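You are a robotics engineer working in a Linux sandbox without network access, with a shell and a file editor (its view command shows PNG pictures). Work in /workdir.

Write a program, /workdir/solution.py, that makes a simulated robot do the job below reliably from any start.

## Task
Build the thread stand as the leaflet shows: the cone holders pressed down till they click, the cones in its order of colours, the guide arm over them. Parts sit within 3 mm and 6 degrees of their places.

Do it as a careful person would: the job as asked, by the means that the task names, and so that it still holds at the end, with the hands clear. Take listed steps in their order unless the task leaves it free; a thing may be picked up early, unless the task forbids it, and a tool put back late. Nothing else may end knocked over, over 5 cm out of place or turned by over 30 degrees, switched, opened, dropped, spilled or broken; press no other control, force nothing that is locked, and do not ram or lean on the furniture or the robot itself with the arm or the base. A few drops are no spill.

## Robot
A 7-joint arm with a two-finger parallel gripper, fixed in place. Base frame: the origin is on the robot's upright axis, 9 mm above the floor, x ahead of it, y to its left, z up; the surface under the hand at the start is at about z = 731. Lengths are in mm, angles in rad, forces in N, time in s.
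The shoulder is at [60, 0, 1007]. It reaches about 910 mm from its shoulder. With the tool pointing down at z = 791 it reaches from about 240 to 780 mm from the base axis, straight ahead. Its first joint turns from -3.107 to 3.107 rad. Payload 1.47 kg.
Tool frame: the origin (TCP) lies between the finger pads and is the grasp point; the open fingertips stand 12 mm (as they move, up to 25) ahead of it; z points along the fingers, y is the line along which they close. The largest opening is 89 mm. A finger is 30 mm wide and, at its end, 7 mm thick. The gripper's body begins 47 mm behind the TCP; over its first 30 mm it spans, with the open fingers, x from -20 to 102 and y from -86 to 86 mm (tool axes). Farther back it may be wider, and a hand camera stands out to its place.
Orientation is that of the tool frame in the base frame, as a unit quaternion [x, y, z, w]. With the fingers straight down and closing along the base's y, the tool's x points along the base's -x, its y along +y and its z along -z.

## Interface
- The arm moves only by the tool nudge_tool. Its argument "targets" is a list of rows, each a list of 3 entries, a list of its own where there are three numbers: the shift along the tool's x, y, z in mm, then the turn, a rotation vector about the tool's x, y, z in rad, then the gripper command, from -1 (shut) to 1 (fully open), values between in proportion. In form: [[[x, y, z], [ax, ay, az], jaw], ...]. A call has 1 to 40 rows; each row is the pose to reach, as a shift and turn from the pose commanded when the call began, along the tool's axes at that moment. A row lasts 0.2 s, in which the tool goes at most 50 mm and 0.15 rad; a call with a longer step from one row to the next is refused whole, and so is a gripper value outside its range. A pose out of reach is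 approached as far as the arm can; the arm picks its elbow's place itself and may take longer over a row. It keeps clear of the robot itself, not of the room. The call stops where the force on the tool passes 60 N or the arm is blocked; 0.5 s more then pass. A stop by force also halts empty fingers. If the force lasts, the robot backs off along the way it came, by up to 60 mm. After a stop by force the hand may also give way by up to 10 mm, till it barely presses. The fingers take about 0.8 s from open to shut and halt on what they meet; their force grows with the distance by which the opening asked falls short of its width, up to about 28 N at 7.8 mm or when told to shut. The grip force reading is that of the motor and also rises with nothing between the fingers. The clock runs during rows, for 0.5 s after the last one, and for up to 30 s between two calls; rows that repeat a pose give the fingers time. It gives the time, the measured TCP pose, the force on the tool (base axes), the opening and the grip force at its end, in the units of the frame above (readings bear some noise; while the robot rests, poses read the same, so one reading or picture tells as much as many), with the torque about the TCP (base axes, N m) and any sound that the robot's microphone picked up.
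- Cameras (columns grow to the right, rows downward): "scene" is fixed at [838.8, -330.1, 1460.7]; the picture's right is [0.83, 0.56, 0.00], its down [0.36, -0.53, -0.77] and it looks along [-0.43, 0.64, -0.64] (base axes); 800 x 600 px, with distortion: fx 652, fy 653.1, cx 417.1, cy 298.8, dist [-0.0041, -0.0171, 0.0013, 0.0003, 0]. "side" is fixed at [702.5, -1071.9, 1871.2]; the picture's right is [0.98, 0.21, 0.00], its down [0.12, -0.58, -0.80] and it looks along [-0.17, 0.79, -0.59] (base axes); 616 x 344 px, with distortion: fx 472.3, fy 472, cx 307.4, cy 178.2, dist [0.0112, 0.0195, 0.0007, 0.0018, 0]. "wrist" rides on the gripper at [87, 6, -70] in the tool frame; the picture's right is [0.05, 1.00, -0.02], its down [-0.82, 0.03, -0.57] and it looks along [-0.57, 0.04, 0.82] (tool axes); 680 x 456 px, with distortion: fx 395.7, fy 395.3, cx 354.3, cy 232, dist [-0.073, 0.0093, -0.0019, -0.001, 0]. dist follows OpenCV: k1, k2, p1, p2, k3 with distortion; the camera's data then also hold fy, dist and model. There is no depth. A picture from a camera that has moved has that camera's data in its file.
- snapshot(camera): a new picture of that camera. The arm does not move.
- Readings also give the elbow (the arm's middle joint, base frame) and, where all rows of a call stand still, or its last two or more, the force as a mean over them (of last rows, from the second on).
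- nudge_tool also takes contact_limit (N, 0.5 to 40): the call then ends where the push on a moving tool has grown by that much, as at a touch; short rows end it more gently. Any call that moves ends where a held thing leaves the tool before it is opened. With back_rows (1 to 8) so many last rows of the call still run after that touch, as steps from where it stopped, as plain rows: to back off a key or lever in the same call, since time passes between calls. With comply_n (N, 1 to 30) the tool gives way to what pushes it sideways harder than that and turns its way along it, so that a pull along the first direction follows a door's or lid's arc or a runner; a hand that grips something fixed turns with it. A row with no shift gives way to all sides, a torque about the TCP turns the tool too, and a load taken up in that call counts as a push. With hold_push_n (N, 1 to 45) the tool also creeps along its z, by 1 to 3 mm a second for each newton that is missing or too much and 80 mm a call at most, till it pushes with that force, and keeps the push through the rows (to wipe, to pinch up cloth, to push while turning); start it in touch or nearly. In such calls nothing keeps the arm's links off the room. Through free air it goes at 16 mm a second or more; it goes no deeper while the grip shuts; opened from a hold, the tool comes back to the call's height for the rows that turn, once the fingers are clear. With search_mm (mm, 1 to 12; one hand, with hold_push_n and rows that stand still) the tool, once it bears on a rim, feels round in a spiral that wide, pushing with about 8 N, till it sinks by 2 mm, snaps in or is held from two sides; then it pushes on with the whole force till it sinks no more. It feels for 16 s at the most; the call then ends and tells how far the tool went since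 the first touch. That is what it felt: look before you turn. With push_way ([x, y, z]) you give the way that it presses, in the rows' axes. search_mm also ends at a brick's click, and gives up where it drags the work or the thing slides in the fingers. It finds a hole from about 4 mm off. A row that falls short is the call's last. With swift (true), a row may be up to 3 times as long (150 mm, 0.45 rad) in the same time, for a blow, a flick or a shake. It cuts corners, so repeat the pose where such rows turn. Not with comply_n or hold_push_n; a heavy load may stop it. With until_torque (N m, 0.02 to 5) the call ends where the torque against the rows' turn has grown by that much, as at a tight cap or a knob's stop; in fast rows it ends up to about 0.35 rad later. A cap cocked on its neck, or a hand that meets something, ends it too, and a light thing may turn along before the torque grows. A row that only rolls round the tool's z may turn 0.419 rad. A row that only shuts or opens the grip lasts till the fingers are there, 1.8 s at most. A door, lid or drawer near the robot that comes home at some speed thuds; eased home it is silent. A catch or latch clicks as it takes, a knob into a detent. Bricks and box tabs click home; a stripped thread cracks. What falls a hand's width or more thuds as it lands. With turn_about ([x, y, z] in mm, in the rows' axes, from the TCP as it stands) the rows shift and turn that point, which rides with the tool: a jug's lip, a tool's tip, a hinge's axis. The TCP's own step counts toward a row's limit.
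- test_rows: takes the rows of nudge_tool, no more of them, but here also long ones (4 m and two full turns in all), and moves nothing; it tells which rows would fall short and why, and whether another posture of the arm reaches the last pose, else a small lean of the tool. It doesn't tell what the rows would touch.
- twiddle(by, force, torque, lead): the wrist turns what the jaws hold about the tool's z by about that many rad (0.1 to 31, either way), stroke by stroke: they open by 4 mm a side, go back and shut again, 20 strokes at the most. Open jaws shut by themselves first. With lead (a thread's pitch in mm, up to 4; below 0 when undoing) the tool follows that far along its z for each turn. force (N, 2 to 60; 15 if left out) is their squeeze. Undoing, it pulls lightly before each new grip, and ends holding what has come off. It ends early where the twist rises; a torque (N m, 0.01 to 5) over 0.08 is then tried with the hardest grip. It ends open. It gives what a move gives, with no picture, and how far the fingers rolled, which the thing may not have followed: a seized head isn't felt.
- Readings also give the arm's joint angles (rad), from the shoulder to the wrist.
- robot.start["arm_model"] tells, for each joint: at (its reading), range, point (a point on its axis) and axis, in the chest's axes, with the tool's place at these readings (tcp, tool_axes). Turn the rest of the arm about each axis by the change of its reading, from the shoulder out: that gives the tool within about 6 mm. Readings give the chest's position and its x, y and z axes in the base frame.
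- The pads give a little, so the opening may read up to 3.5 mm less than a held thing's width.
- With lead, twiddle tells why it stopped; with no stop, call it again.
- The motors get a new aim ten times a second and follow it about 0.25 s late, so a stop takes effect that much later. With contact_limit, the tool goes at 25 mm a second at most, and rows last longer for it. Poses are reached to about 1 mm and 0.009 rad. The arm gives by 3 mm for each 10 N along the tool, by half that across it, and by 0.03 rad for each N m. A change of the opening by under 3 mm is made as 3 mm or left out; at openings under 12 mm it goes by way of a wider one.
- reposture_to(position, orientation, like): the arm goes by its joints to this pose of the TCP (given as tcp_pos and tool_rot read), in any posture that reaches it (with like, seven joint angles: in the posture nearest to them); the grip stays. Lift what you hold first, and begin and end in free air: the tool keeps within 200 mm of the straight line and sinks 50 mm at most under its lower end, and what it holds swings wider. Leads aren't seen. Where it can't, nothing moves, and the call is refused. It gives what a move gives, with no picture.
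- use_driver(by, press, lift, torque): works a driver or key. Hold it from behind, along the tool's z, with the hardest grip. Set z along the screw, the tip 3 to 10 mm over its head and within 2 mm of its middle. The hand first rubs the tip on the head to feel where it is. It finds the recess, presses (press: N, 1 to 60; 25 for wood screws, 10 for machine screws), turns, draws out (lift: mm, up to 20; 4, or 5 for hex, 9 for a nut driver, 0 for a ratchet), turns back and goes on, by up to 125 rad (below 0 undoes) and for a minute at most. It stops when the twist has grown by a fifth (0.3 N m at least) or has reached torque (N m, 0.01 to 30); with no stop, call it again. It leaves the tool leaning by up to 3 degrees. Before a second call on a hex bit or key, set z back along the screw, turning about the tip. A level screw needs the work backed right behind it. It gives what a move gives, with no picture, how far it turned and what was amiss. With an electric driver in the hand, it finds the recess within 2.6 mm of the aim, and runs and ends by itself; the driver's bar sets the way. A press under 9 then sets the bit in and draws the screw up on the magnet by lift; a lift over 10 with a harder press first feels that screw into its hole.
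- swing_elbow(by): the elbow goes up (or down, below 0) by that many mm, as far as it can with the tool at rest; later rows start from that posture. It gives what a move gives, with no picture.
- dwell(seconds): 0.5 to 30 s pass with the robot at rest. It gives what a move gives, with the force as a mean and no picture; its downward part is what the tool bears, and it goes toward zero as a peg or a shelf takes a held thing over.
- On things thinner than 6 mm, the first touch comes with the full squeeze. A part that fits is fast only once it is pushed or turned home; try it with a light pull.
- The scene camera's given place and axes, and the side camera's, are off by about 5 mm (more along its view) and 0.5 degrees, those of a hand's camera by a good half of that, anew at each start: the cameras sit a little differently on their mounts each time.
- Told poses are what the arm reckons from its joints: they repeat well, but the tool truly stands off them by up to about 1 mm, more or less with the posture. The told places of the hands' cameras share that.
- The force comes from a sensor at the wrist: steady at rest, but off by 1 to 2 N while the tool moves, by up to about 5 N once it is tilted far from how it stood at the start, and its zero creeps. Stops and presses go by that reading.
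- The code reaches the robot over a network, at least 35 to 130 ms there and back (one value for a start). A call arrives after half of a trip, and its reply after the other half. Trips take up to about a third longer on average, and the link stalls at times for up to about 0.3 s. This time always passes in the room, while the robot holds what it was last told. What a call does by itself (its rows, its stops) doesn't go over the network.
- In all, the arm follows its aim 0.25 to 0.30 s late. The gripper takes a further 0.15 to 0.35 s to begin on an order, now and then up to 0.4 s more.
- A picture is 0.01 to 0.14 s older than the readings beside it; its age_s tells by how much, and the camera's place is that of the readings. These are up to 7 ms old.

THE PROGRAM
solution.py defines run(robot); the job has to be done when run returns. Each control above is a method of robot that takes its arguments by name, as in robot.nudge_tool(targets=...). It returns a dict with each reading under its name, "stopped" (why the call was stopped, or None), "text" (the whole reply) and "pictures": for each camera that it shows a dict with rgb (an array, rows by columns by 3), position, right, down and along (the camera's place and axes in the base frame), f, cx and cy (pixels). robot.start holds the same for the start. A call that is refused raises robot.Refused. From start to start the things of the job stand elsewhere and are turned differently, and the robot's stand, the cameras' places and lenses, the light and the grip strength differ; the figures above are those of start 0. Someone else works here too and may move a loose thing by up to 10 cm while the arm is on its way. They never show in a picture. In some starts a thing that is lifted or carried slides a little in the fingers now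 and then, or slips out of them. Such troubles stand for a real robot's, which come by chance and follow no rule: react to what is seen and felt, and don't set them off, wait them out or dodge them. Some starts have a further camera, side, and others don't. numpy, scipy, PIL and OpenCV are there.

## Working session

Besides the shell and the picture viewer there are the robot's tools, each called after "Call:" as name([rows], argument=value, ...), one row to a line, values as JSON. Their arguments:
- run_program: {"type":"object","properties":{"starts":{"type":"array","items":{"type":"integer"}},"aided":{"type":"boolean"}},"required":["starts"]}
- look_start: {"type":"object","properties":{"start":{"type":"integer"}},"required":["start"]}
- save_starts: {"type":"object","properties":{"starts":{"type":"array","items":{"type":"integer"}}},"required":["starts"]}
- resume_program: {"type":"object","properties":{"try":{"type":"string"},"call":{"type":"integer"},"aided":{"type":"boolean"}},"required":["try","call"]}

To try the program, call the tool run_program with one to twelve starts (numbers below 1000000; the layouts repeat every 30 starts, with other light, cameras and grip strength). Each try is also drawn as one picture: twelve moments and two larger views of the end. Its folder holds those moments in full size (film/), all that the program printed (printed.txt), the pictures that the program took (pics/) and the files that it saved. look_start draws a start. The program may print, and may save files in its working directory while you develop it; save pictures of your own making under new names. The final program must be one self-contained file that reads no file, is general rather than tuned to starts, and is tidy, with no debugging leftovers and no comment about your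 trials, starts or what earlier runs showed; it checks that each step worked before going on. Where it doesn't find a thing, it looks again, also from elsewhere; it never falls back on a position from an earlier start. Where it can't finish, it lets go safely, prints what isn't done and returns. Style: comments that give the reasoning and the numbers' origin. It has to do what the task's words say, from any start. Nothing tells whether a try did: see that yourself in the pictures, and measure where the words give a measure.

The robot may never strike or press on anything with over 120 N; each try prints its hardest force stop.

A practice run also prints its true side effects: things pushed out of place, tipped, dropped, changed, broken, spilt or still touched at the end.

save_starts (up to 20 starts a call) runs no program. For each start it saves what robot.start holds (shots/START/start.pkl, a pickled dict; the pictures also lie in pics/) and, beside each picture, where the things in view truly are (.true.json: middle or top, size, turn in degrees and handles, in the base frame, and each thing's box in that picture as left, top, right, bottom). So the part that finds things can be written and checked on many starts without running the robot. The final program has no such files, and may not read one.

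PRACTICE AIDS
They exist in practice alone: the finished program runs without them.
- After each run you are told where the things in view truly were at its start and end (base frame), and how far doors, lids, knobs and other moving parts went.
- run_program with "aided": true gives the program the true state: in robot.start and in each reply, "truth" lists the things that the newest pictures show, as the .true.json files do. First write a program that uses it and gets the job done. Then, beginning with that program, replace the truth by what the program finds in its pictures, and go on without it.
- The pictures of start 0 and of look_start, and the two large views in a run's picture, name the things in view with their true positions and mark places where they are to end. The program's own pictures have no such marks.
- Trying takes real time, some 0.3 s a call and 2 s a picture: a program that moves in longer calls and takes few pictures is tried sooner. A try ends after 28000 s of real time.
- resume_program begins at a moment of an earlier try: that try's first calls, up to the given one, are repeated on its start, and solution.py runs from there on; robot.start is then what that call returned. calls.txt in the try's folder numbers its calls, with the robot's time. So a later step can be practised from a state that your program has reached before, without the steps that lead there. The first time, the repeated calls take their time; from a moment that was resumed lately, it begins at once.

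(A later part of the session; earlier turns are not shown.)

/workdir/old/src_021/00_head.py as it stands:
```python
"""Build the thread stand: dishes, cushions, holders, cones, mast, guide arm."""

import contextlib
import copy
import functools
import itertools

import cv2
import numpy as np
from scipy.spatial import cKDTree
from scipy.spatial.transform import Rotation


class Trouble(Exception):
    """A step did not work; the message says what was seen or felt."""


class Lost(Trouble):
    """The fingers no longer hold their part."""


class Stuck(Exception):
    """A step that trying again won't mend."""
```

```bash
cd /workdir && cat src/80_job.py
```

```text
# ---------------------------------------------------------------- the job

class Job:
    def __init__(self, robot):
        self.arm, self.scene, self.plan, self.tint = Arm(robot), None, None, None
        self.searches = 0       # each search looks from other places than the one before
        # The scene camera is aimed at the work; the task gives the bench's height to about 1 cm.
        camera = robot.start["pictures"]["scene"]
        eye, along = np.array(camera["position"]), np.array(camera["along"])
        self.middle = eye + along * (740 - eye[2]) / along[2]

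    # ---- looking

    def look(self):
        view = self.arm.look()
        view.paint = paints(view, self.tint)
        return view

    def travel(self, goal, least_height=OVER_ALL):
        # A load goes slower, so that it isn't thrown far should it slip.
        step = 28.0 if self.scene.held else 45.0
        self.arm.glide(self.plan.route(goal, least_height, step), step)
        self.arm.raise_elbow()

    def rise(self):
        """Up to where the joints may swing the hand freely, well above the mast."""
        if self.scene:
            self.travel(self.plan.raised(self.arm.aim, 370))
        else:
            self.arm.shift(max(0, self.middle[2] + 390 - self.arm.aim.p[2]) * UP)

    def untwist(self):
        """Bring the arm back to its plain posture if strong leans have turned it out of it."""
        arm = self.arm
        if arm.twisted():
            with contextlib.suppress(Trouble):
                self.rise()
            azimuth = arm.azimuth(arm.tool.p)
            arm.repose(Pose(arm.place(450, azimuth, max(arm.tool.p[2], self.scene.floor + 420)),
                            hand_axes(azimuth)))

    def overview(self, round_=0):
        """Five pictures that cover the bench; each round takes them from other places."""
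        arm, views = self.arm, []
        self.rise()
        for offset in np.linspace(-0.9, 0.9, 5):
            azimuth = arm.azimuth(self.middle) + offset + (0, 0.22, -0.22)[round_ % 3]
            radius = 420 + 100 * offset ** 2 + (0, 90, -50)[round_ % 3]
            # A lean of 0.55 rad points the camera nearly straight down.
            arm.repose(Pose(arm.place(radius, azimuth, self.middle[2] + 540),
                            hand_axes(azimuth, 0.55)))
            views.append(arm.look())
        self.tint = bench_tint(views, self.middle)
        for view in views:
            view.paint = paints(view, self.tint)
        return views

    def survey(self):
        """Find the base, the leaflet and the parts, and calibrate the camera on the base."""
        views = []
        for round_ in range(3):
            views += self.overview(round_)
            top = find_top(views, self.middle)
            base = find_base(views, self.middle[2], lambda point: within(top, point) > 0)
            if base is None:
                continue
            self.scene = scene = Scene(top, base)
            self.plan = Planner(self.arm, scene)
            scene.leaflet = find_leaflet(views, base.pose([0, 260, 0]), base.pose.yaw)
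            scene.take_stock(views, calibrated=False)
            if scene.leaflet and not any(map(scene.lacking, COUNT)):
                break
        if not self.scene or not self.scene.leaflet or self.scene.lacking("mast"):
            raise Trouble("the pictures don't show the base, the leaflet and the mast")
        # The far pictures tell the base's size from its distance.
        far = [v for v in views if v.inside(v.project(scene.base.corners())).mean() > 0.7]
        self.calibrate(far)
        for view in views:
            view.remount(self.arm.mount)
        scene.take_stock(views, calibrated=True)
        [REC(v, b) for v in views for b in scene.bodies()]

    def calibrate(self, far):
        """Look at the base from four sides, and from more till one fit suits the pictures."""
        arm, scene, close = self.arm, self.scene, []
        for spin, lean, height in ((0, 0.45, 230), (1.5, 0.15, 200), (0, 0, 160), (-1.5, 0.15, 200),
                                   (1.0, 0.3, 300), (-1.0, 0.3, 300), (0.4, 0.2, 320), (0, 0.5, 330)):
            goal = Pose(scene.base.pose([0, 20, height]),
                        hand_axes(scene.base.pose.yaw + np.pi / 2 + spin, lean))
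            if arm.reaches(goal) and arm.room(goal, WIDE_OPEN, scene.obstacles(), scene.floor) > 25:
                self.travel(goal)
                close.append(self.look())
                if len(close) >= 4:
                    scene.base = calibrate(scene.base, close + far, arm.mount)
                    LOG("CALIB", scene.base.pose.p, scene.base.scale, np.array([support(scene.base, [v]) for v in close]), self.arm.mount)
                    if support(scene.base, close) > 0.55:
                        return
        if support(scene.base, close) < 0.4:
            raise Trouble("the pictures of the base don't agree")

    def read_order(self):
        """The cones' order on the leaflet, which has to read the same from two places."""
        leaflet, readings = self.scene.leaflet, []
        heading = leaflet.pose.yaw + np.pi / 2
        for aside, back, height in ((0, 250, 400), (-90, 220, 370), (-150, 200, 340),
                                    (60, 280, 420), (-60, 180, 330)):
            place = leaflet.pose([aside, 0, 0]) - back * level(heading) + height * UP
            self.travel(self.plan.raised(Pose(place, hand_axes(heading, 1.1)), 0))
            view = self.look()
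            page = find_leaflet([view], leaflet.pose.p, leaflet.pose.yaw, coarse=False) or leaflet
            readings.append(read_leaflet(view, page))
            LOG("ORDER", readings[-1]); REC(view, page)
            if readings[-1] and readings.count(readings[-1]) == 2:
                return readings[-1]
        if sum(r is not None for r in readings) == 1:
            return next(filter(None, readings))
        raise Trouble("the cones' order can't be read from the leaflet")

    def look_round(self, point):
        """Look at the place from three sides, and find anew all that lacks."""
        arm, scene, views = self.arm, self.scene, []
        self.untwist()
        self.searches += 1
        radius = np.clip(arm.radius(point) - 30, 350, 660)
        for side in range(3):
            out, aside, _ = 95 * level(2 * np.pi / 3 * side + self.searches)
            azimuth = arm.azimuth(point) + aside / radius
            goal = Pose(arm.place(radius + out, azimuth, scene.floor + 330),
                        hand_axes(azimuth, 0.5 - out / 400))
            while arm.room(goal, WIDE_OPEN, scene.obstacles(), scene.floor, scene.held) < 30:
                goal = goal.shifted(20 * UP)
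            self.travel(self.plan.raised(goal, 0))
            views.append(self.look())
        self.update(views, point)

    def update(self, views, point):
        scene = self.scene
        scene.find_stand(views)
        scene.forget_gone(views)
        for kind in filter(scene.lacking, COUNT):
            if kind == "mast":
                scene.add_mast(views, dropped_at=point)
                part = (scene.of_kind("mast") or [None])[0]  # LOG
            else:
                part = find_anew(views, scene.model(kind), scene.on_bench, scene.bodies())
                scene.loose += [part] if part else []
            LOG("ANEW", kind, part and (part.middle(), part.pose.tilt)); [REC(v, part) for v in views]

    def seek(self, kind, point):
        """Look for a part round this place, then all over the bench."""
        self.look_round(point)
        if self.scene.lacking(kind):
            self.update(self.overview(self.searches), point)

    # ---- taking and letting go

    def choose(self, kind, slot):
        """The part that is best to take, its goals, and whether they are its seat."""
        scene, plan = self.scene, self.plan
        parts, goals = scene.of_kind(kind), plan.seat_goals(kind, slot)
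        # What has fallen on the stand is in the way of the others.
        on_stand = [part for part in parts if scene.base.distance(part.corners()).min() < 15
                    and not scene.stands(part)]
        for choice in filter(None, (on_stand, parts)):
            ways = [(plan.grasp(part, goals).cost, part, goals) for part in choice]
            for part in choice:
                for detour, stopover in plan.stopovers(part, goals):
                    if min(way[0] for way in ways) > detour:
                        ways.append((detour + plan.grasp(part, stopover).cost, part, stopover))
                    if min(way[0] for way in ways) < AWKWARD:
                        break
            cost, part, next_goals = min(ways, key=lambda way: way[0])
            if cost < np.inf:
                return part, next_goals, next_goals is goals
        scene.loose = [part for part in scene.loose if part not in parts]    # to be sought again
        raise Trouble("it lies where the hand can't take it" if parts else "no picture shows it")

    def pick(self, part, goals):
        """Look at the part from above and again between the fingers, then take it."""
        arm, scene, plan = self.arm, self.scene, self.plan
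        top = part.corners()[:, 2].max() - scene.floor
        self.untwist()
        self.travel(plan.raised(plan.grasp(part, goals).tool, max(OVER_ALL, top + 45)))
        view = self.look()
        part = scene.sight(part, view, 9)
        if scene.forget_gone([view]):
            raise Trouble("the picture shows that something near it has moved")
        cost, tool, opening = plan.grasp(part, goals)
        if cost == np.inf:
            raise Trouble("there is no room for the hand")
        LOG("GRASP", part.kind, arm.coordinates(tool), cost, opening)
        arm.set_opening(opening)
        self.travel(plan.raised(tool, top + 15), top + 15)
        if arm.lower(tool, 6) and arm.tool.p[2] > tool.p[2] + 2:
            raise Trouble("the fingers met something on their way down")
        view = self.look()
        part = scene.sight(part, view, 4)
        scene.loose.remove(part)
        if scene.stands(part) and part.kind != "mast":
            # Its apparent size here, at a known height, later tells how far it has slid.
            part = refine(part, [view], [2, 2, 0, 0, 0, 0.03 * (part.kind in SYMMETRY), 0.02])
        self.shut_on(part)
        scene.held = plan.in_hand(part, arm.tool)

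    def shut_on(self, part):
        arm, width = self.arm, grip_width(part)
        arm.grip(0)
        LOG("GRIP", width, arm.opening, arm.reply["grasp_force"])
        # The pads give by 3.5 mm and the foam by up to half its width. A fallen part may be
        # held elsewhere than at its grip point.
        exact = part.kind != "cushion" and self.scene.stands(part)
        if abs(arm.opening - width) > (6 if exact else 0.65 * width):
            raise Lost(f"the fingers closed to {arm.opening:.0f} mm, not on its {width:.0f} mm")

    def let_go(self, clear):
        """Open a little, as neighbours stand close, and rise till the hand is this high."""
        arm = self.arm
        arm.grip(max(grip_width(self.scene.held), arm.opening) + 12)
        self.scene.held = None
        arm.glide([arm.aim.shifted(20 * UP), self.plan.raised(arm.aim.shifted(20 * UP), clear)], 30)
        arm.set_opening(WIDE_OPEN)

    def aim_at(self, goals):
        """The hand's pose for putting the held part down, and how far above that it stops."""
        for spare in (1.0, 0.0):
            setting = self.plan.setting(self.scene.held, goals, self.scene.obstacles(), spare)
            if setting:
                return setting
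        raise Trouble("as it sits in the fingers, the hand has no room to put it down")

    def set_down(self, goals):
        """Put the held part on the bench, by touch, and look at how it came to rest."""
        arm, scene = self.arm, self.scene
        tool, drop = self.aim_at(goals)
        self.travel(tool.shifted(40 * UP), 60)
        with contextlib.suppress(Trouble):
            scene.sight_held(self.look())
            tool, drop = self.aim_at(goals)
        self.travel(tool.shifted(20 * UP), 20)
        arm.lower(tool.shifted((drop or -2) * UP), 3, 2.0)
        self.let_go(OVER_ALL)
        self.look_round(tool.p)

    def put_aside(self):
        """Draw the held part off any pin that it may be on, and put it on the bench."""
        arm, held = self.arm, self.scene.held
        arm.glide([self.plan.raised(arm.aim.shifted(30 * UP), OVER_ALL)], 30)
        self.untwist()
        stopovers = self.plan.stopovers(held.moved(arm.tool @ held.pose))
        self.set_down([goal for _, goals in stopovers for goal in goals])

    # ---- putting a part in its place

    def line_up(self, slot):
        """Hold the part over its pin or hole, and measure both in one picture."""
        arm, scene, kind = self.arm, self.scene, self.scene.held.kind
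        for attempt in range(4):
            tool, drop = self.aim_at(self.plan.seat_goals(kind, slot))
            over = tool.shifted((scene.stroke(kind) + 22) * UP)
            if scene.held.shape is SHAPES["mast"]:
                # Its foot's near edge is to show against the middle of the socket's hole.
                mouth = scene.base.world([0, SOCKET_Y, SOCKET_TOP])
                sight, ahead = (over @ arm.lens).p - mouth, np.cross(UP, tool.R[:, 1])
                over = over.shifted((22 * sight @ ahead / sight[2] - MAST_HALF) * ahead)
            self.travel(over, 60)
            view = self.look()
            if not scene.sight_stand(view, scene.sight_held(view)) and attempt == 0:
                self.look_round(scene.base.pose.p)
                continue
            tool, drop = self.aim_at(self.plan.seat_goals(kind, slot))
            # If it has swung far, the hand has to lean differently and looks again from there.
            if norm(turn_of(tool.R @ arm.aim.R.T)) < 0.15:
                return tool, drop
        raise Trouble("it can't be lined up with the stand")

    def thread(self, slot):
        """Bring the held part 10 mm onto its pin or into its hole. Gives the setting's plan."""
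        arm, kind = self.arm, self.scene.held.kind
        stroke = self.scene.stroke(kind)
        # The chamfers take up 2 mm, so further tries go round the measured place at 2.5 mm.
        offsets = [0 * UP] + [2.5 * level(a * np.pi / 3) for a in (0, 3, 1, 4, 2, 5)]
        if kind == "mast":
            offsets += [x * level(0) for x in (5, -5, 8, -8)]    # the way in which it could swing
        for offset in offsets:
            tool, drop = self.line_up(slot)
            tool = tool.shifted(about_z(bearing(np.cross(UP, tool.R[:, 1]))) @ offset)
            if kind == "cushion":
                tool = tool.shifted(self.feel_depth(tool.shifted(stroke * UP)))
                if self.ease_on(tool.shifted(stroke * UP)):
                    return tool, drop
            else:
                arm.glide([tool.shifted((stroke + 12) * UP), tool.shifted((stroke + 5) * UP)])
                # A chamfer needs up to 10 N to push the arm aside.
                arm.lower(tool.shifted((stroke - 10) * UP), 10, 1.5)
                if arm.tool.p[2] < tool.p[2] + stroke - 5:
                    return tool, drop
            LOG("RIM", arm.tool.p[2] - tool.p[2] - stroke, offset)
            arm.shift(15 * UP)
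        raise Trouble("it bears on something instead of sliding on")

    def feel_depth(self, tip):
        """How far the pose is off in which a cushion should meet the tip of its pin.

        A squeezed cushion's size doesn't tell its distance from the camera, so the error lies
        along the line of sight. Its height shows when the pin touches beside the hole.
        """
        arm = self.arm
        beside = tip.shifted(10 * np.cross(UP, tip.R[:, 1]))
        arm.glide([beside.shifted(12 * UP), beside.shifted(6 * UP)])
        arm.lower(beside.shifted(-4 * UP), 1.5, 0.7)
        early = arm.tool.p[2] - tip.p[2]
        if early < -2.5:
            early = 0       # nothing slides upwards: it has given way to the touch
        sight = (tip @ arm.lens).p - (tip @ self.scene.held.pose).p
        error = early * sight / sight[2]
        LOG("FEEL", early, arm.force)
        arm.glide([arm.aim.shifted(4 * UP)])
        arm.settle(tip.shifted(error + 4 * UP))
        return error

    def ease_on(self, tip):
        """Get a cushion over its pin, from the pose in which it meets the tip; True if it went.

        Squeezed, its hole is too narrow, and out of a light grip it creeps in a few seconds. So
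        the grip eases only here, as the pin takes over.
        """
        arm, scene = self.arm, self.scene
        pin_top = (tip @ scene.held.pose).p[2]
        arm.lower(tip, 4, 1.0)
        LOG("TIP", arm.tool.p - tip.p)
        arm.set_opening(grip_width(scene.held) - 5)
        for depth in (5, 10, 16):
            # Foam that springs back loses touch with the pads for a moment.
            with contextlib.suppress(Lost):
                arm.lower(tip.shifted(-depth * UP), 12, 1.0)
        with contextlib.suppress(Trouble):     # if it isn't in the fingers, it has slid down
            if scene.sight_held(self.look()).pose.p[2] > pin_top - 4:
                self.shut_on(scene.held)
                return False
        return True

    def press_till_click(self, home):
        """Aim deeper and deeper; the arm's give turns that into a push of up to about 55 N."""
        arm = self.arm
        for beyond in (4, 8, 12, 16, 20, 24):
            stopped = arm.follow(arm.line(arm.aim, home.shifted(-beyond * UP), 1.2))
            LOG("PRESS", beyond, arm.tool.p - home.p, arm.force, arm.heard)
            if stopped or self.clicked():
                break
        arm.follow([arm.aim.at_height(arm.tool.p[2])])

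    def clicked(self):
        return "snap" in self.arm.heard or "click" in self.arm.heard

    def insert(self, slot):
        arm, scene, kind = self.arm, self.scene, self.scene.held.kind
        tool, drop = self.thread(slot)
        if drop or kind == "cushion":
            with contextlib.suppress(Lost):     # the pin guides it from here on
                arm.lower(tool.shifted(drop * UP), 12)
        elif kind == "holder":
            # Its catch begins to bear 13 mm above the seat.
            arm.lower(tool.shifted(16 * UP), 15)
            self.press_till_click(tool)
        else:
            arm.lower(tool.shifted(8 * UP), 15)
            arm.lower(tool.shifted(-10 * UP), 12, 1.2)
            if arm.tool.p[2] > tool.p[2] + 12:
                raise Trouble("it jams above its seat")
        LOG("OVER SEAT", arm.tool.p - tool.p, drop)
        top = scene.seat(kind, slot).p[2] + HEIGHT[kind] * scene.base.scale - scene.floor
        self.let_go(max(top + 30, OVER_ALL))
        if tool.R[2, 2] > -0.85:
            self.face_seat(kind, slot)

    def press_from_above(self, kind, slot, height):
        """Push down a part that sits too high, with the fingertips on either side of its pin."""
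        arm, seat = self.arm, self.scene.seat(kind, slot)
        gap = {"mast": 0, "guide": 0, "holder": 14, "dish": 48}.get(kind, 18)
        top = seat.p + HEIGHT[kind] * self.scene.base.scale * UP
        home = Pose(top + tip_ahead(gap) * UP, hand_axes(seat.yaw + np.pi / 2))
        self.untwist()
        self.travel(self.plan.raised(home.shifted((height + 25) * UP), OVER_ALL))
        arm.grip(gap)
        arm.lower(home.shifted((height + 3) * UP), 10)
        if kind == "holder":
            self.press_till_click(home)
        else:
            arm.lower(home.shifted(-5 * UP), 15, 1.2)
        arm.glide([self.plan.raised(home.shifted(40 * UP), OVER_ALL)], 30)
        arm.grip(WIDE_OPEN)

    def face_seat(self, kind, slot):
        """Go to where the camera has a plain view of the seat."""
        seat = self.scene.seat(kind, slot)
        place = seat.p + (HEIGHT[kind] * self.scene.base.scale + 70) * UP
        self.untwist()
        self.travel(self.plan.raised(Pose(place, hand_axes(seat.yaw + np.pi / 2, 0.1)), OVER_ALL))

    def is_seated(self, kind, slot):
        """Whether the part is seen in its place, if need be after pressing it down."""
        scene = self.scene
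        for attempt in range(3):
            view = self.look()
            scene.sight_stand(view, Body(kind, scene.seat(kind, slot), scene.base.scale))
            height = scene.height_over_seat(kind, slot, view)
            if height is None:
                return False
            if height < 3 and (kind != "holder" or self.clicked()):
                scene.add_built(kind, slot, view)
                return True
            if attempt < 2:
                self.press_from_above(kind, slot, height)
        raise Stuck(f"it stays {height:.0f} mm above its seat" if height >= 3 else
                    "no click was heard")

    def recover(self, kind, slot, trouble):
        """Get the hand free and empty, and find out where things are now."""
        arm, scene = self.arm, self.scene
        where = arm.tool.p
        if isinstance(trouble, Lost) or arm.reply["grasp_force"] < 1 or arm.opening < 5:
            scene.held = None
        if scene.held:
            self.put_aside()
            return False
        arm.grip(max(arm.opening, grip_width(scene.model(kind)) + 12))
        if where[2] < scene.floor + 330:
            arm.glide([self.plan.raised(arm.aim.shifted(40 * UP), OVER_ALL)], 30)
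        arm.set_opening(WIDE_OPEN)
        if norm((where - scene.seat(kind, slot).p)[:2]) < 40:
            self.face_seat(kind, slot)
            if self.is_seated(kind, slot):
                return True
        self.seek(kind, where)
        return False

    def mount(self, kind, slot):
        """Put one part in its place, starting over after each mishap."""
        trouble = None
        self.arm.heard = ""
        for _ in range(10):
            try:
                if trouble and self.recover(kind, slot, trouble):
                    return
                trouble = None
                part, goals, direct = self.choose(kind, slot)
                self.pick(part, goals)
                if not direct:
                    self.set_down(goals)
                    continue
                self.insert(slot)
                if self.is_seated(kind, slot):
                    return
                raise Lost("the picture doesn't show it in its place")
            except Trouble as error:
                trouble = error
                print(f"{NAME[kind]}: {trouble}")
        raise Stuck(trouble or "it can't be brought to its seat")

    def withdraw(self):
        """Leave the hand empty, open and well above the bench."""
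        arm, scene = self.arm, self.scene
        with contextlib.suppress(Trouble, arm.robot.Refused):
            if scene and scene.held:
                self.put_aside()
        with contextlib.suppress(Trouble, arm.robot.Refused):
            arm.grip(min(arm.opening + 25, WIDE_OPEN))
            self.rise()


def run(robot):
    job = Job(robot)
    slots = (-1, 0, 1)
    steps = [(kind, slot) for kind in ("dish", "cushion", "holder") for slot in slots]
    steps += list(zip(CONES, slots)) + [("mast", 0), ("guide", 0)]
    try:
        job.survey()
        steps[9:12] = zip(job.read_order(), slots)
        while steps:
            LOG("=====", *steps[0])
            job.mount(*steps[0])
            steps.pop(0)
        print("The thread stand is built.")
    except (Trouble, Stuck, robot.Refused) as error:
        print(f"Stopped: {error}. Not mounted: {', '.join(NAME[kind] for kind, _ in steps)}.")
    job.withdraw()
```

```bash
cd /workdir && cat src/00_head.py src/40_arm.py src/60_scene.py
```

```text
"""Build the thread stand: dishes, cushions, holders, cones, mast, guide arm."""

import collections
import contextlib
import copy
import functools
import itertools

import cv2
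import numpy as np
from scipy.spatial import cKDTree
from scipy.spatial.transform import Rotation


class Trouble(Exception):
    """A step did not work; the message says what was seen or felt."""


class Lost(Trouble):
    """The fingers no longer hold their part."""


class Stuck(Exception):
    """A step that trying again won't mend."""


# ---------------------------------------------------------------- the arm

WIDE_OPEN = 89.0


def hand_axes(heading, lean=0.0):
    """Fingers down, the camera on the side given by heading, the fingers leaning that way."""
    return about_z(heading) @ turn([0, -lean, 0]) @ np.diag([1.0, -1.0, -1.0])


def between(a, b, share):
    return Pose(a.p + share * (b.p - a.p), turn(share * turn_of(b.R @ a.R.T)) @ a.R)


def to_segment(points, a, b):
    share = np.clip((points - a) @ (b - a) / ((b - a) @ (b - a)), 0, 1)
    return norm(points - a - share[:, None] * (b - a))


class Arm:
    """Moves and readings in the base frame, and the arm's reach and bulk."""

    def __init__(self, robot):
        self.robot, self.jaw, self.heard = robot, 1.0, ""
        self.mount = np.zeros(6)
        self.read(robot.start)
        # Rows count from the commanded pose, which is reckoned from so many readings.
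        self.aim, self.readings = self.tool, 1
        model = robot.start["arm_model"]
        points, axes = np.array(model["point"]), np.array(model["axis"])
        self.shoulder = points[1] + robot.start["chest position"]
        self.upper_arm, self.forearm = norm(points[3] - points[1]), norm(points[5] - points[3])
        self.wrist_back = (model["tcp"] - points[5]) @ axes[6]
        self.wrist_aside = norm(np.cross(model["tcp"] - points[5], axes[6]))
        self.crank = np.arccos(unit(points[5] - points[3]) @ axes[4])
        self.lens = self.tool.inverse() @ told_pose(robot.start["pictures"]["wrist"])

    def read(self, reply):
        self.reply = reply
        self.tool = Pose(reply["tcp_pos"], Rotation.from_quat(reply["tool_rot"]).as_matrix())
        self.force, self.opening = np.array(reply["ft_force"], float), reply["opening"]
        self.heard += str(reply.get("heard") or "")
        return reply

    def look(self):
        picture = self.robot.snapshot(camera="wrist")["pictures"]["wrist"]
        return View(picture, told_pose(picture) @ self.lens.inverse(), self.opening, self.mount)

    # The shoulder's upright axis is the middle of these cylinder coordinates.

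    def azimuth(self, p):
        return bearing(p - self.shoulder)

    def radius(self, p):
        return norm((p - self.shoulder)[..., :2])

    def place(self, radius, azimuth, z):
        return self.shoulder * [1, 1, 0] + radius * level(azimuth) + z * UP

    def coordinates(self, tool):
        """Radius, azimuth, height, two of lean, and roll. Roll 0 has the camera on the outside;
        the last joint has its stop where the roll is half a turn."""
        R = hand_axes(self.azimuth(tool.p)).T @ tool.R
        lean = shortest_turn(UP, R[:, 2])
        return np.array([self.radius(tool.p), self.azimuth(tool.p), tool.p[2],
                         *turn_of(lean)[:2], bearing((lean.T @ R)[:, 0])])

    def arc(self, start, goal, step, inward=0.0):
        """Poses from start to goal, round the shoulder and never through the last joint's stop.
        The middle of the way is drawn inward by so many mm."""
        a, b = self.coordinates(start), self.coordinates(goal)
        d = np.abs(b - a)
        length = norm([d[0] + 2 * inward, max(a[0], b[0]) * d[1], d[2]])
        steps = max(1, int(np.ceil(max(length / step, (d[1] + norm(d[3:])) / 0.13))))
        way = np.linspace(a, b, steps + 1)
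        way[:, 0] -= inward * np.sin(np.linspace(0, np.pi, steps + 1))
        return [Pose(self.place(*c[:3]), hand_axes(c[1]) @ turn([c[3], c[4], 0]) @ about_z(c[5]))
                for c in way[1:]]

    @staticmethod
    def line(start, goal, step):
        shift, spin = goal.p - start.p, turn_of(goal.R @ start.R.T)
        steps = max(1, int(np.ceil(max(norm(shift) / step, norm(spin) / 0.14))))
        return [between(start, goal, t) for t in np.linspace(0, 1, steps + 1)[1:]]

    def posture(self, tool):
        """With the elbow up: (spare reach in mm, elbow, wrist, the forearm's direction)."""
        z = tool.R[:, 2]
        outward = unit(np.cross(z, np.cross(level(self.azimuth(tool.p)), -UP)))
        aside = outward
        for _ in range(3):
            wrist = tool.p - self.wrist_back * z - self.wrist_aside * aside
            reach, way = norm(wrist - self.shoulder), unit(wrist - self.shoulder)
            hinge = unit(np.cross(way, UP))
            rise = np.arccos(np.clip((self.upper_arm ** 2 + reach ** 2 - self.forearm ** 2)
                                     / (2 * self.upper_arm * reach), -1, 1))
            elbow = self.shoulder + self.upper_arm * turn(rise * hinge) @ way
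            forearm = turn(-self.crank * hinge) @ unit(wrist - elbow)
            # The wrist's offset lies in the plane of forearm and tool.
            bend = forearm - (forearm @ z) * z
            aside = unit(bend * np.sign(bend @ outward) + 0.05 * outward)
        return self.upper_arm + self.forearm - reach, elbow, wrist, forearm

    def reaches(self, tool, spare=1.0):
        """Whether the elbow stays bent and the last joint off its stop at 3.05 rad. Plans keep
        some spare for what is measured later."""
        return (self.posture(tool)[0] > 2 + 6 * spare
                and abs(self.coordinates(tool)[5]) < 2.9 - 0.2 * spare)

    def awkward(self, tool):
        """Whether the hand bends sideways or up from the forearm, which may turn the wrist over."""
        forearm = self.posture(tool)[3]
        return tool.R[:, 2] @ unit(np.cross(np.cross(UP, forearm), forearm)) < 0.2

    def twisted(self):
        """Whether the wrist has turned over or the elbow has sunk."""
        return (abs(self.reply["joint angles"][4]) > 1.5
                or norm(self.posture(self.tool)[1] - self.reply["elbow"]) > 150)

    @functools.lru_cache(maxsize=None)
    def hand_shape(self, opening):
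        """Fingers, knuckles and body as the task states them, then the camera and its bracket."""
        shape, (x, y, z), wide = Shape(), self.lens.p, max(opening / 2 + 42, 55)
        shape.solids += finger_shape(opening).solids
        shape.corners += finger_shape(opening).corners
        shape.box(-20, 20, -wide, wide, -90, -47).box(-52, 40, -55, 55, -160, -77)
        shape.box(x - 18, x + 30, y - 24, y + 24, z - 35, z + 12).box(35, x, -12, 12, -140, z - 12)
        return shape

    def hand(self, tool, opening):
        return Body("hand", tool, shape=self.hand_shape(round(opening)))

    def links(self, tool):
        """Wrist and forearm as rods: (one end, the other, radius)."""
        _, elbow, wrist, forearm = self.posture(tool)
        z = tool.R[:, 2]
        crook, knee = tool.p - self.wrist_back * z, wrist - 190 * forearm
        # The radii as the pictures show them, and 10 mm for the elbow's free choice.
        return ((tool.p - 150 * z, crook, 48), (crook, wrist, 70), (wrist, knee, 58),
                (knee, elbow, 70))

    def room(self, tool, opening, points, floor, held=None):
        """The least distance of the hand, what it holds, wrist and forearm from these points, and
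        of all but the fingers from the height floor. More than 60 mm counts as 60."""
        hand = self.hand(tool, opening)
        heights = [hand.world(corners)[:, 2].min() for corners in hand.shape.corners]
        gaps = [[60.0, min(heights[4:]) - floor]]
        gaps.append(hand.distance(points[norm(points - tool([0, 0, -70])) < 210]))
        for a, b, radius in self.links(tool):
            low = min(a[2], b[2]) - radius
            gaps += [[low - floor], to_segment(points[points[:, 2] > low - 60], a, b) - radius]
        if held is not None:
            load = held.moved(tool @ held.pose)
            gaps.append(load.distance(points[norm(points - load.middle()) < 190]))
        return np.concatenate(gaps).min()

    def follow(self, poses, **options):
        """Go through the poses. Gives the reason if the robot stopped on the way."""
        for first in range(0, len(poses), 40):
            batch = poses[first:first + 40]
            steps = [self.aim.inverse() @ pose for pose in batch]
            rows = [[s.p.tolist(), turn_of(s.R).tolist(), self.jaw] for s in steps]
            stopped = self.read(self.robot.nudge_tool(targets=rows, **options))["stopped"]
            miss = norm(batch[-1].p - self.tool.p)
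            short = miss > 6 and "out of reach" in self.reply["text"]
            self.aim = self.tool if stopped or short else batch[-1]
            if stopped or miss > 2:
                self.readings = 0
            if stopped and "left the tool" in stopped:
                raise Lost("it slipped out of the fingers")
            if short and not stopped:
                raise Trouble("the arm fell short of its goal")
            if stopped:
                return stopped
        return None

    def glide(self, stops, step=45.0):
        """Through free air, with a soft start and end, as a sudden halt overshoots."""
        poses = [self.aim]
        for stop in stops:
            if norm(stop.p - poses[-1].p) + 100 * norm(turn_of(stop.R @ poses[-1].R.T)) > 0.1:
                poses += self.line(poses[-1], stop, step)
        if len(poses) < 2:
            return
        start = [between(poses[0], poses[1], 0.35)]
        end = [between(poses[-2], poses[-1], t) for t in (0.6, 0.88, 1, 1)]
        stopped = self.follow(start + poses[1:-1] + end)
        if stopped:
            raise Trouble(f"the arm was {stopped}")
        # Each move misses by its own half millimetre; their mean tells the commanded pose.
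        self.readings += 1
        self.aim = between(self.aim, self.tool, 1 / min(self.readings, 6))

    def settle(self, goal):
        """Go to a near goal, and take out the millimetre by which a move may miss."""
        self.glide([goal])
        for _ in range(3):
            self.follow([goal] * 2)
            if norm((self.tool.p - goal.p)[:2]) < 0.45:
                break
            self.aim = Pose(self.tool.p, self.aim.R)

    def shift(self, by, step=30.0):
        self.glide([self.aim.shifted(by)], step)

    def lower(self, goal, limit, pace=5.0):
        """Go down to the goal by pace mm a row. True if a push of limit N ended it."""
        stopped = self.follow(self.line(self.aim, goal, pace), contact_limit=limit)
        if stopped and "row's line" in stopped:
            self.aim = goal.at_height(self.tool.p[2])
        return stopped is not None

    def raise_elbow(self):
        """Rows let the elbow wander sideways; room() reckons with it on top."""
        if norm(self.posture(self.tool)[1] - self.reply["elbow"]) > 40:
            self.read(self.robot.swing_elbow(by=200))

    def set_opening(self, opening):
        """The opening that the next rows ask for."""
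        self.jaw = float(np.clip(2 * opening / WIDE_OPEN - 1, -1, 1))

    def grip(self, opening):
        self.set_opening(opening)
        self.read(self.robot.nudge_tool(targets=[[[0, 0, 0], [0, 0, 0], self.jaw]] * 3))

    def repose(self, goal):
        """Go there by the joints, into the plain posture with the elbow up."""
        like = [float(self.azimuth(goal.p)), 0.0, 0.0, 1.8, 0.0, 1.2, self.coordinates(goal)[5].item()]
        try:
            self.read(self.robot.reposture_to(position=goal.p.tolist(), like=like,
                                              orientation=Rotation.from_matrix(goal.R).as_quat().tolist()))
            self.aim, self.readings = self.tool, 1
        except self.robot.Refused:
            self.glide(self.arc(self.aim, goal, 40))


class Scene:
    """What is known of the bench: the stand, the loose parts, and the part in the hand."""

    def __init__(self, top, base):
        self.top, self.base, self.leaflet = top, base, None
        # The top's tint fades towards its corners, so parts are sought in the rectangle round it.
        self.bounds = cv2.boxPoints(cv2.minAreaRect(top))
        self.loose = []
        self.built = []      # posed in the stand's frame
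        self.held = None     # posed in the tool's frame

    @property
    def floor(self):
        return self.base.pose.p[2]

    def model(self, kind):
        return Body(kind, Pose([0, 0, self.floor]), self.base.scale)

    def bodies(self, *but):
        built = [b.moved(self.base.pose @ b.pose) for b in self.built if b not in but]
        return [b for b in (self.base, self.leaflet, *self.loose, *built) if b and b not in but]

    def obstacles(self, *but):
        return np.vstack([b.world(np.vstack(b.shape.skin)) for b in self.bodies(*but)])

    def on_bench(self, point):
        return within(self.bounds, point) > -10

    def of_kind(self, kind):
        return [b for b in self.loose if b.kind == kind]

    def lacking(self, kind):
        return COUNT[kind] - sum(b.kind == kind for b in (*self.loose, *self.built, self.held) if b)

    def replace(self, old, new):
        self.loose[self.loose.index(old)] = new
        return new

    def stands(self, part):
        """Whether the part stands upright, on the bench or, the mast, in its rest."""
        return part.pose.tilt < 0.06 and part.pose.p[2] < self.floor + 2 + 10 * (part.kind == "mast")

    def add_mast(self, views, dropped_at=None, allowance=0.0):
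        """Find the mast: standing by its rest, or, given where it was last, anywhere. The wider
        the search, the better other edges fit by chance, and the more support a find needs."""
        model, others = self.model("mast"), self.bodies()
        places = [(need, rest.pose, reach) for rest in self.of_kind("rest")
                  for need, reach in ((0.35, 44), (0.5, 130))]
        finds = []
        if dropped_at is not None:
            places.append((0.5, Pose(dropped_at).at_height(self.floor), 90))
            # The bench's own edge is long and straight too.
            finds.append((0.55, find_fallen_mast(views, model, lambda p: within(self.bounds, p) > 25,
                                                 others)))
        finds += [(need, find_standing_mast(views, model.moved(at), reach, others))
                  for need, at, reach in places]
        margin, mast = max(((support(m, views, others) - need, m) for need, m in finds if m),
                           key=lambda find: find[0], default=(-1, None))
        if margin + allowance > 0:
            top = mast.world(HEIGHT["mast"] * UP)
            # It fell on its foot and toppled away from there.
            if not self.stands(mast) and norm(top - dropped_at) < norm(mast.pose.p - dropped_at):
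                mast = mast.moved(Pose(top, mast.pose.R @ turn([np.pi, 0, 0])))
            self.loose.append(mast)

    def take_stock(self, views, calibrated):
        """Find the upright parts by their colour and, once the camera is calibrated, confirm them
        by their edges. Of two kinds with one paint the larger comes first."""
        self.loose = []
        for kind in ("gold", "rust", "guide", "rest", "navy", "cushion", "dish", "holder"):
            for score, part in gather(views, self.model(kind), self.on_bench, self.bodies())[:8]:
                if not self.lacking(kind):
                    break
                if calibrated:
                    showing = [v for v in views if v.inside(v.project(part.middle()))]
                    others = in_the_way(part, showing, self.bodies())
                    part = fit_level(part, showing, others)
                    LOG("MEASURE", kind, part.middle(), score, support(part, showing, others))
                    score = (score + 2 * support(part, showing, others)) / 3
                if score > 0.47:
                    self.loose.append(part)
            if kind == "rest":
                self.add_mast(views, allowance=0.0 if calibrated else 0.1)

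    def forget_gone(self, views):
        """Forget the parts whose place these pictures show to be empty, and give them."""
        gone = []
        for part in self.loose:
            shares = [colour_share(part, view, self.bodies(part))
                      for view in views if part.kind in PAINT]
            if any(s is not None and s < 0.6 for s in shares): LOG("   share", part.kind, shares)
            if max((s for s in shares if s is not None), default=1) < 0.2:
                gone.append(part)
        if any(b.kind == "rest" for b in gone):
            gone += filter(self.stands, self.of_kind("mast"))
        self.loose = [b for b in self.loose if b not in gone]
        return gone

    def sight(self, part, view, shift):
        """Measure the part afresh near its known place; forget it if it is no longer there."""
        others = in_the_way(part, [view], self.bodies(part))
        if self.stands(part):
            seen = track(part, view, others, shift, 0.12 * (part.kind in SYMMETRY))
        else:
            seen = refine(track(part, view, others, shift, 0.12), [view],
                          [2, 2, 1, 0.03, 0.03, 0.05, 0], others)
        share = colour_share(seen, view, others) if part.kind in PAINT else None
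        LOG("SIGHT", part.kind, seen.pose.p, seen.pose.p - part.pose.p, "yaw", np.degrees(seen.pose.yaw), "tilt", seen.pose.tilt, "sup", support(seen, [view], others), "col", share); REC(view, seen)
        # From close by, a millimetre's error in height already changes its apparent size.
        fit = support(refine(seen, [view], [1, 1, 0, 0, 0, 0, 0.02], others), [view], others)
        if part.kind == "dish" and abs(seen.pose.R[2, 2]) > 0.7:
            over = turned_over(seen)
            # An upright dish shows all the edges of an upturned one, and its inner rim too.
            if support(over, [view], others) > max(fit + (0.2 if over.pose.tilt > 1.6 else -0.2), 0.5):
                self.replace(part, over)
                raise Trouble("from close by it shows its other face")
        if fit < 0.35 or share is not None and share < 0.2:
            self.loose.remove(part)
            raise Trouble(f"the picture doesn't show the {NAME[part.kind]} as it was thought to lie")
        return self.replace(part, seen)

    def sight_held(self, view):
        """Measure how the part sits in the fingers, where it may have slid and swung."""
        body, across = self.held.moved(view.tool @ self.held.pose), view.tool.R[:, 1]
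        axes, swings = np.column_stack([np.cross(across, UP), across, UP]), span(0.36, 0.06)
        if body.kind == "cushion":
            body.shape = squashed(SHAPES["cushion"], view.opening / grip_width(body))
        if body.shape is SHAPES["fallen mast"]:
            return self.hold(swung_by_taper(body, view), view.tool)
        hangs = body.kind == "mast"
        if hangs:
            swings = [0]        # its sides show no swing; its foot does
        turns, trials = [turn(a * across) for a in swings], []
        for sideways, loose in (([0], 0.3), (span(12, 1.5), 3)):
            shifts = lattice(sideways, [0], span(15, 1.5)) @ axes.T
            slack = [loose, 1, 3, 0.003 + swings[-1] / 20, swings[-1] / 4, 0.02 * (body.kind in SYMMETRY), 0]
            trials += [refine(b, [view], slack, axes=axes, reaches=(8, 5, 3, 2)) for b in
                       [body] + scan(body, [view], turns, shifts, (), grip_point(body), 2.0, 3)]

        def merit(trial):
            """Few edges show between the fingers, and a wrong pose may fit them. So a fit has to
            be the better, the more it differs from a plain slide downwards."""
            sideways, _, up = (grip_point(trial) - grip_point(body)) @ axes
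            swing = norm(turn_of(trial.pose.R @ body.pose.R.T))
            odd = 0.05 * abs(sideways) + max(0.05 * up, -(0.03 if hangs else 0.01) * up) + 1.5 * swing
            shown = min(1, len(trial.edges_in(view)) / (0.85 * len(body.edges_in(view)) + 1))
            return shown * support(trial, [view]) - min(odd, 0.25)

        seen = max(trials, key=merit)
        if hangs:
            seen = swung_to_foot(seen, view)
        pose = view.tool.inverse() @ seen.pose; LOG("HELD", pose.p, (grip_point(seen) - grip_point(body)) @ axes * -1, np.degrees(turn_of(pose.R @ self.held.pose.R.T)), support(seen, [view]), support(trials[0], [view])); REC(view, seen)
        share = colour_share(seen, view) if body.kind == "cushion" else None
        if support(seen, [view]) < 0.4 and not hangs or share is not None and share < 0.4:
            raise Trouble("the picture doesn't show it sitting in the fingers as it was taken")
        return self.hold(seen, view.tool)

    def hold(self, part, tool):
        self.held = part.moved(tool.inverse() @ part.pose)
        return part

    def stand(self):
        """The base with what is on its pins, as one body."""
        shape = SHAPES["base"]
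        for part in self.built[:12]:
            shape = shape.joined(part.shape, part.pose.p / part.scale)
        return Body("base", self.base.pose, self.base.scale, shape)

    def sight_stand(self, view, *in_front):
        """Measure the stand afresh, and the mast's lean in it. False if it isn't where it was."""
        others = [*in_front, *self.bodies(self.base, *self.built[:12])]
        if len(self.base.edges_in(view, others)) < 60 or view.tool.R[2, 2] > -0.5:
            return True         # a hand that leans far sees too little of it to measure
        stand = track(self.stand(), view, others, 4.5, 0.02)
        LOG("BASE", stand.pose.p - self.base.pose.p, np.degrees(stand.pose.yaw - self.base.pose.yaw), support(stand, [view], others)); REC(view, stand)
        if support(stand, [view], others) < 0.35:
            return False
        self.base = self.base.moved(stand.pose)
        for mast in self.built[12:13]:
            seen = refine(mast.moved(stand.pose @ mast.pose), [view], [0, 0, 0, 0.004, 0.004, 0, 0],
                          [*in_front, *self.bodies(mast)], reaches=(8, 5, 3, 2))
            LOG("MAST top", stand.own(seen.world([0, 0, 241])), support(seen, [view], in_front)); REC(view, seen)
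            mast.pose = stand.pose.inverse() @ seen.pose
        return True

    def find_stand(self, views):
        """Find the stand again, should someone have moved it."""
        views = [v for v in views if v.inside(v.project(self.base.corners())).mean() > 0.5]
        if views and support(self.stand(), views) < 0.35:
            trials = scan(self.base, views, [about_z(a) for a in span(0.6, 0.05)],
                          lattice(span(110, 5), span(110, 5), [0]), blur=4.0, keep=2)
            trials = [fit_level(self.stand().moved(b.pose), views, ()) for b in trials]
            self.base = self.base.moved(best_of(trials + [self.stand()], views).pose)
            LOG("STAND MOVED", self.base.pose.p)

    def seat(self, kind, slot):
        """The pose that the part is to end in; slot counts the pins from -1 to 1."""
        if kind == "guide":
            mast = next(b for b in self.built if b.kind == "mast")
            place = mast.world([0, 0, HEIGHT["mast"] - CAP_DEPTH])
        else:
            place = self.base.scale * np.array([slot * PIN_PITCH, SOCKET_Y * (kind == "mast"),
                                                SEAT[kind]])
        return self.base.pose @ Pose(place)

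    def stroke(self, kind):
        """How far the part slides from where it first meets its pin or hole to its seat."""
        mouth = SOCKET_TOP if kind == "mast" else PIN_TOP
        return self.base.scale * (CAP_DEPTH if kind == "guide" else mouth - SEAT[kind])

    def height_over_seat(self, kind, slot, view):
        """How far above its seat the picture shows the part; None if it isn't on its way there."""
        part = Body(kind, self.seat(kind, slot), self.base.scale)
        # What it encloses or rests on does not hide it, but a dish's rim hides a cushion's foot.
        others = in_the_way(part, [view], self.bodies())
        heights = np.arange(-4, self.stroke(kind), 1.0)
        shifts, slack = np.outer(heights, UP), [0.4, 0.4, 3, 0.015, 0.015, 0, 0]
        if kind in SYMMETRY:
            # The play in socket and cap lets the mast lean by a degree and the arm droop by three.
            shifts, slack = lattice(span(6, 1.5), span(6, 1.5), heights), [2, 2, 3, .04, .04, .04, 0]
        trials = scan(part, [view], [np.eye(3)], shifts, others)
        seen = best_of([refine(b, [view], slack, others) for b in trials + [part]], [view], others)
        share = colour_share(seen, view) if kind in PAINT else None
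        LOG("PLACED", kind, seen.pose.p - part.pose.p, np.degrees(seen.pose.tilt), support(seen, [view], others), share); REC(view, seen)
        # With their greater freedom, mast and arm find more edges by chance.
        least = 0.62 if kind in SYMMETRY else 0.35
        if support(seen, [view], others) < least or share is not None and share < 0.3:
            return None
        return seen.pose.p[2] - part.pose.p[2]

    def add_built(self, kind, slot, view):
        part = Body(kind, self.seat(kind, slot), self.base.scale)
        if kind == "mast":
            part = track_top(view, part, self.bodies())
            LOG("MAST first", self.base.own(part.world([0, 0, 241])), support(part, [view])); REC(view, part)
        self.built.append(part.moved(self.base.pose.inverse() @ part.pose))
```

```bash
cd /workdir && sed -n 988,1075p runs/023_start23/log.txt 2>/dev/null | cut -c1-190 | head -100; ls runs/023_start23; cat lg.sh
```

```text
TRUE ((687, -166, 764), 0)
ROUTE 135.0 0 60.0
    1096.5 glide<travel<pick<mount [ 715.8 -159.   908.9] F [-0.7 -0.6  0.4] op 88.8 0.1 q3 -0.0/0.0 1172  
  VIEW 127 pick<mount
SIGHT guide [ 716.07 -158.67  749.1 ] [0.04 0.54 0.  ] yaw -74.98 tilt 0.0 sup 0.866 col 0.777
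GRASP guide [674.89  -0.24 782.23   0.     0.    -0.5 ] 0.25 41.563
ROUTE 45.529 0 32.719
    1098.8 glide<travel<pick<mount [ 715.7 -158.   819.1] F [-0.7 -0.5  0.4] op 41.2 0.0 q3 -0.0/0.0 1155  
    1101.0 lower<pick<mount [ 715.6 -158.3  781.5] F [-0.9 -0.7  0.2] op 41.2 0.1 q3 -0.0/0.0 1141  
  VIEW 128 pick<mount
SIGHT guide [ 715.45 -158.8   749.1 ] [-0.62 -0.13  0.  ] yaw -74.954 tilt 0.0 sup 0.807 col 0.691
    1103.2 grip<shut_on<pick<mount [ 716.  -158.2  782.3] F [-0.8 -0.7  0.5] op 23.6 28.0 q3 -0.0/0.0 1140  
GRIP 23.626 23.6 28.0
ROUTE 260 60 19.817
    1111.8 glide<travel<line_up<thread<in [ 518.1  254.5 1064.6] F [-0.7 -0.8  0.1] op 23.6 27.8 q3 0.2/-0.0 1286  
  VIEW 129 line_up<thread<insert<mount
HELD [-0.22 -0.41 34.35] [0.22 0.48 1.15] [-0.19 -0.17 -0.16] 0.716 0.696
BASE [0.02 0.01 0.  ] 0.163 0.626
MAST top [ -7.48  58.23 254.14] 0.188
    1114.3 glide<thread<insert<mount [ 517.3  255.4 1049.6] F [-0.8 -0.7  0.2] op 23.6 27.9 q3 0.2/-0.0 1288  
    1117.3 lower<thread<insert<mount [ 517.3  255.4 1043. ] F [-0.6 -0.7  0.8] op 23.6 28.0 q3 0.2/-0.0 1288  stopped in row 11: the force on the tool changed by 
RIM -0.823 [0. 0. 0.]
    1118.9 glide<shift<thread<insert<moun [ 517.1  255.  1057.6] F [-0.6 -0.5  0.1] op 23.6 28.1 q3 0.2/-0.0 1288  
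ROUTE 285 0 24.395
    1121.0 glide<travel<line_up<thread<in [ 517.2  254.8 1066.5] F [-0.8 -0.8  0.2] op 23.6 28.3 q3 0.2/-0.0 1288  
  VIEW 130 line_up<thread<insert<mount
HELD [-0.06 -0.59 34.1 ] [ 0.11  0.2  -0.24] [-0.06  0.16 -0.09] 0.728 0.728
BASE [-0.47 -0.33  0.  ] -0.026 0.619
MAST top [ -7.96  58.32 254.13] 0.2
    1123.4 glide<thread<insert<mount [ 518.7  255.1 1048.2] F [-0.6 -0.7  0.2] op 23.6 27.5 q3 0.2/-0.0 1287  
    1126.1 lower<thread<insert<mount [ 519.2  255.4 1043. ] F [-1.  -0.9  0.9] op 23.6 27.9 q3 0.2/-0.0 1287  stopped in row 10: the force on the tool changed by 
RIM -0.564 [2.5 0.  0. ]
    1127.8 glide<shift<thread<insert<moun [ 519.2  254.8 1057.6] F [-0.7 -0.7  0.1] op 23.6 27.9 q3 0.2/-0.0 1287  
ROUTE 285 0 24.4
    1129.8 glide<travel<line_up<thread<in [ 516.2  255.3 1065.7] F [-0.7 -0.7  0.2] op 23.6 28.4 q3 0.2/-0.0 1288  
  VIEW 131 line_up<thread<insert<mount
HELD [ 0.09 -0.61 33.94] [ 0.12  0.02 -0.17] [0.01 0.08 0.02] 0.727 0.727
BASE [0.02 0.22 0.  ] 0.043 0.617
MAST top [ -7.86  58.21 254.13] 0.202
    1132.4 glide<thread<insert<mount [ 513.9  254.4 1048.6] F [-0.6 -0.7  0.3] op 23.6 28.2 q3 0.2/-0.0 1288  
    1135.3 lower<thread<insert<mount [ 514.7  255.2 1043. ] F [-0.8 -0.6  1. ] op 23.6 27.9 q3 0.2/-0.0 1288  stopped in row 11: the force on the tool changed by 
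RIM -0.398 [-2.5  0.   0. ]
    1136.9 glide<shift<thread<insert<moun [ 513.9  254.7 1057.5] F [-0.7 -0.6  0.2] op 23.6 28.4 q3 0.2/-0.0 1288  
ROUTE 285 0 24.397
    1139.0 glide<travel<line_up<thread<in [ 516.2  255.2 1065.9] F [-0.8 -0.6  0.2] op 23.6 28.0 q3 0.2/-0.0 1288  
  VIEW 132 line_up<thread<insert<mount
HELD [ 0.18 -0.56 33.89] [ 0.1  -0.07 -0.05] [ 0.03 -0.    0.05] 0.738 0.738
BASE [ 0.14 -0.14  0.  ] -0.092 0.613
MAST top [ -7.95  58.12 254.13] 0.201
    1141.5 glide<thread<insert<mount [ 517.7  257.2 1048.7] F [-0.9 -0.8  0.3] op 23.6 27.5 q3 0.2/-0.0 1287  
    1144.3 lower<thread<insert<mount [ 517.3  257.6 1043. ] F [-0.8 -0.5  0.9] op 23.6 27.8 q3 0.2/-0.0 1288  stopped in row 11: the force on the tool changed by 
RIM -0.346 [1.25 2.17 0.  ]
    1145.9 glide<shift<thread<insert<moun [ 517.4  257.3 1057.7] F [-0.6 -0.5  0. ] op 23.6 28.2 q3 0.2/-0.0 1287  
ROUTE 285 0 24.396
    1147.9 glide<travel<line_up<thread<in [ 516.6  254.5 1065.3] F [-0.7 -0.5  0.3] op 23.6 28.0 q3 0.2/-0.0 1288  
  VIEW 133 line_up<thread<insert<mount
HELD [ 0.29 -0.53 33.75] [ 0.07 -0.02 -0.14] [-0.    0.11  0.05] 0.732 0.732
BASE [-0.01  0.1   0.  ] 0.019 0.619
MAST top [ -8.01  58.13 254.12] 0.218
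    1150.5 glide<thread<insert<mount [ 515.3  252.6 1048.2] F [-0.7 -0.6  0.2] op 23.6 27.8 q3 0.2/-0.0 1288  
    1153.2 lower<thread<insert<mount [ 515.3  252.5 1042.8] F [-0.6 -0.6  1. ] op 23.6 28.5 q3 0.2/-0.0 1288  stopped in row 10: the force on the tool changed by 
RIM -0.405 [-1.25 -2.17  0.  ]
    1154.8 glide<shift<thread<insert<moun [ 515.3  252.5 1057.8] F [-0.7 -0.6  0.1] op 23.6 28.1 q3 0.2/-0.0 1288  
ROUTE 285 0 24.396
    1156.9 glide<travel<line_up<thread<in [ 516.1  255.1 1065.6] F [-0.7 -0.5  0.3] op 23.6 28.3 q3 0.2/-0.0 1288  
  VIEW 134 line_up<thread<insert<mount
HELD [ 0.33 -0.56 33.74] [ 0.06  0.02 -0.  ] [ 0.01 -0.03  0.  ] 0.739 0.739
BASE [-0.15 -0.46  0.  ] 0.068 0.627
MAST top [ -8.08  58.12 254.12] 0.208
    1159.5 glide<thread<insert<mount [ 514.7  256.8 1047.8] F [-0.7 -0.5  0.3] op 23.6 27.9 q3 0.2/-0.0 1287  
    1162.2 lower<thread<insert<mount [ 514.9  256.3 1043. ] F [-0.7 -0.6  1.1] op 23.6 27.3 q3 0.2/-0.0 1289  stopped in row 10: the force on the tool changed by 
RIM -0.199 [-1.25  2.17  0.  ]
    1163.8 glide<shift<thread<insert<moun [ 514.5  257.3 1058. ] F [-0.8 -0.6  0.2] op 23.6 27.6 q3 0.2/-0.0 1287  
ROUTE 285 0 24.397
    1165.9 glide<travel<line_up<thread<in [ 516.2  254.  1064.7] F [-0.6 -0.5  0.3] op 23.6 27.8 q3 0.2/-0.0 1288  
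  VIEW 135 line_up<thread<insert<mount
HELD [ 0.36 -0.6  33.67] [ 0.    0.05 -0.08] [-0.01  0.08 -0.02] 0.739 0.738
BASE [0.08 0.16 0.  ] 0.016 0.609
MAST top [ -8.1   58.11 254.12] 0.206
    1168.4 glide<thread<insert<mount [ 517.7  252.3 1048.2] F [-0.9 -0.7  0.3] op 23.6 28.0 q3 0.2/-0.0 1288  
    1171.2 lower<thread<insert<mount [ 518.3  253.6 1042.9] F [-0.7 -0.7  1.3] op 23.6 28.4 q3 0.2/-0.0 1288  stopped in row 11: the force on the tool changed by 
RIM -0.223 [ 1.25 -2.17  0.  ]
    1172.8 glide<shift<thread<insert<moun [ 517.3  253.  1057.6] F [-0.6 -0.6  0.1] op 23.6 27.5 q3 0.2/-0.0 1288  
PRINT guide arm: it bears on something instead of sliding on
    1174.5 glide<put_aside<recover<mount [ 517.8  253.  1087.2] F [-0.7 -0.6  0.2] op 23.6 27.6 q3 0.2/-0.0 1287  
ROUTE 285 0 35.7
    1183.2 glide<travel<set_down<put_asid [449.9 585.3 823.7] F [-0.6 -0.8 -0.1] op 23.6 27.7 q3 0.5/-0.5 1102  
      miss [-1.21  0.33  0.93]
calls.txt
film
film.png
log.txt
pics
printed.txt
solution.py
views.pkl
# lg.sh run pattern nlines
grep -n "" runs/$1/log.txt | sed -n "/$2/,\$p" | grep -v "ROUTE\|raise_elbow\|repose<\| miss " | sed 's/  */ /g; s/ q3 [-0-9.]*//; s/<[a-z_<]* \[/ [/' | cut -c1-${4:-150} | head -$3
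```

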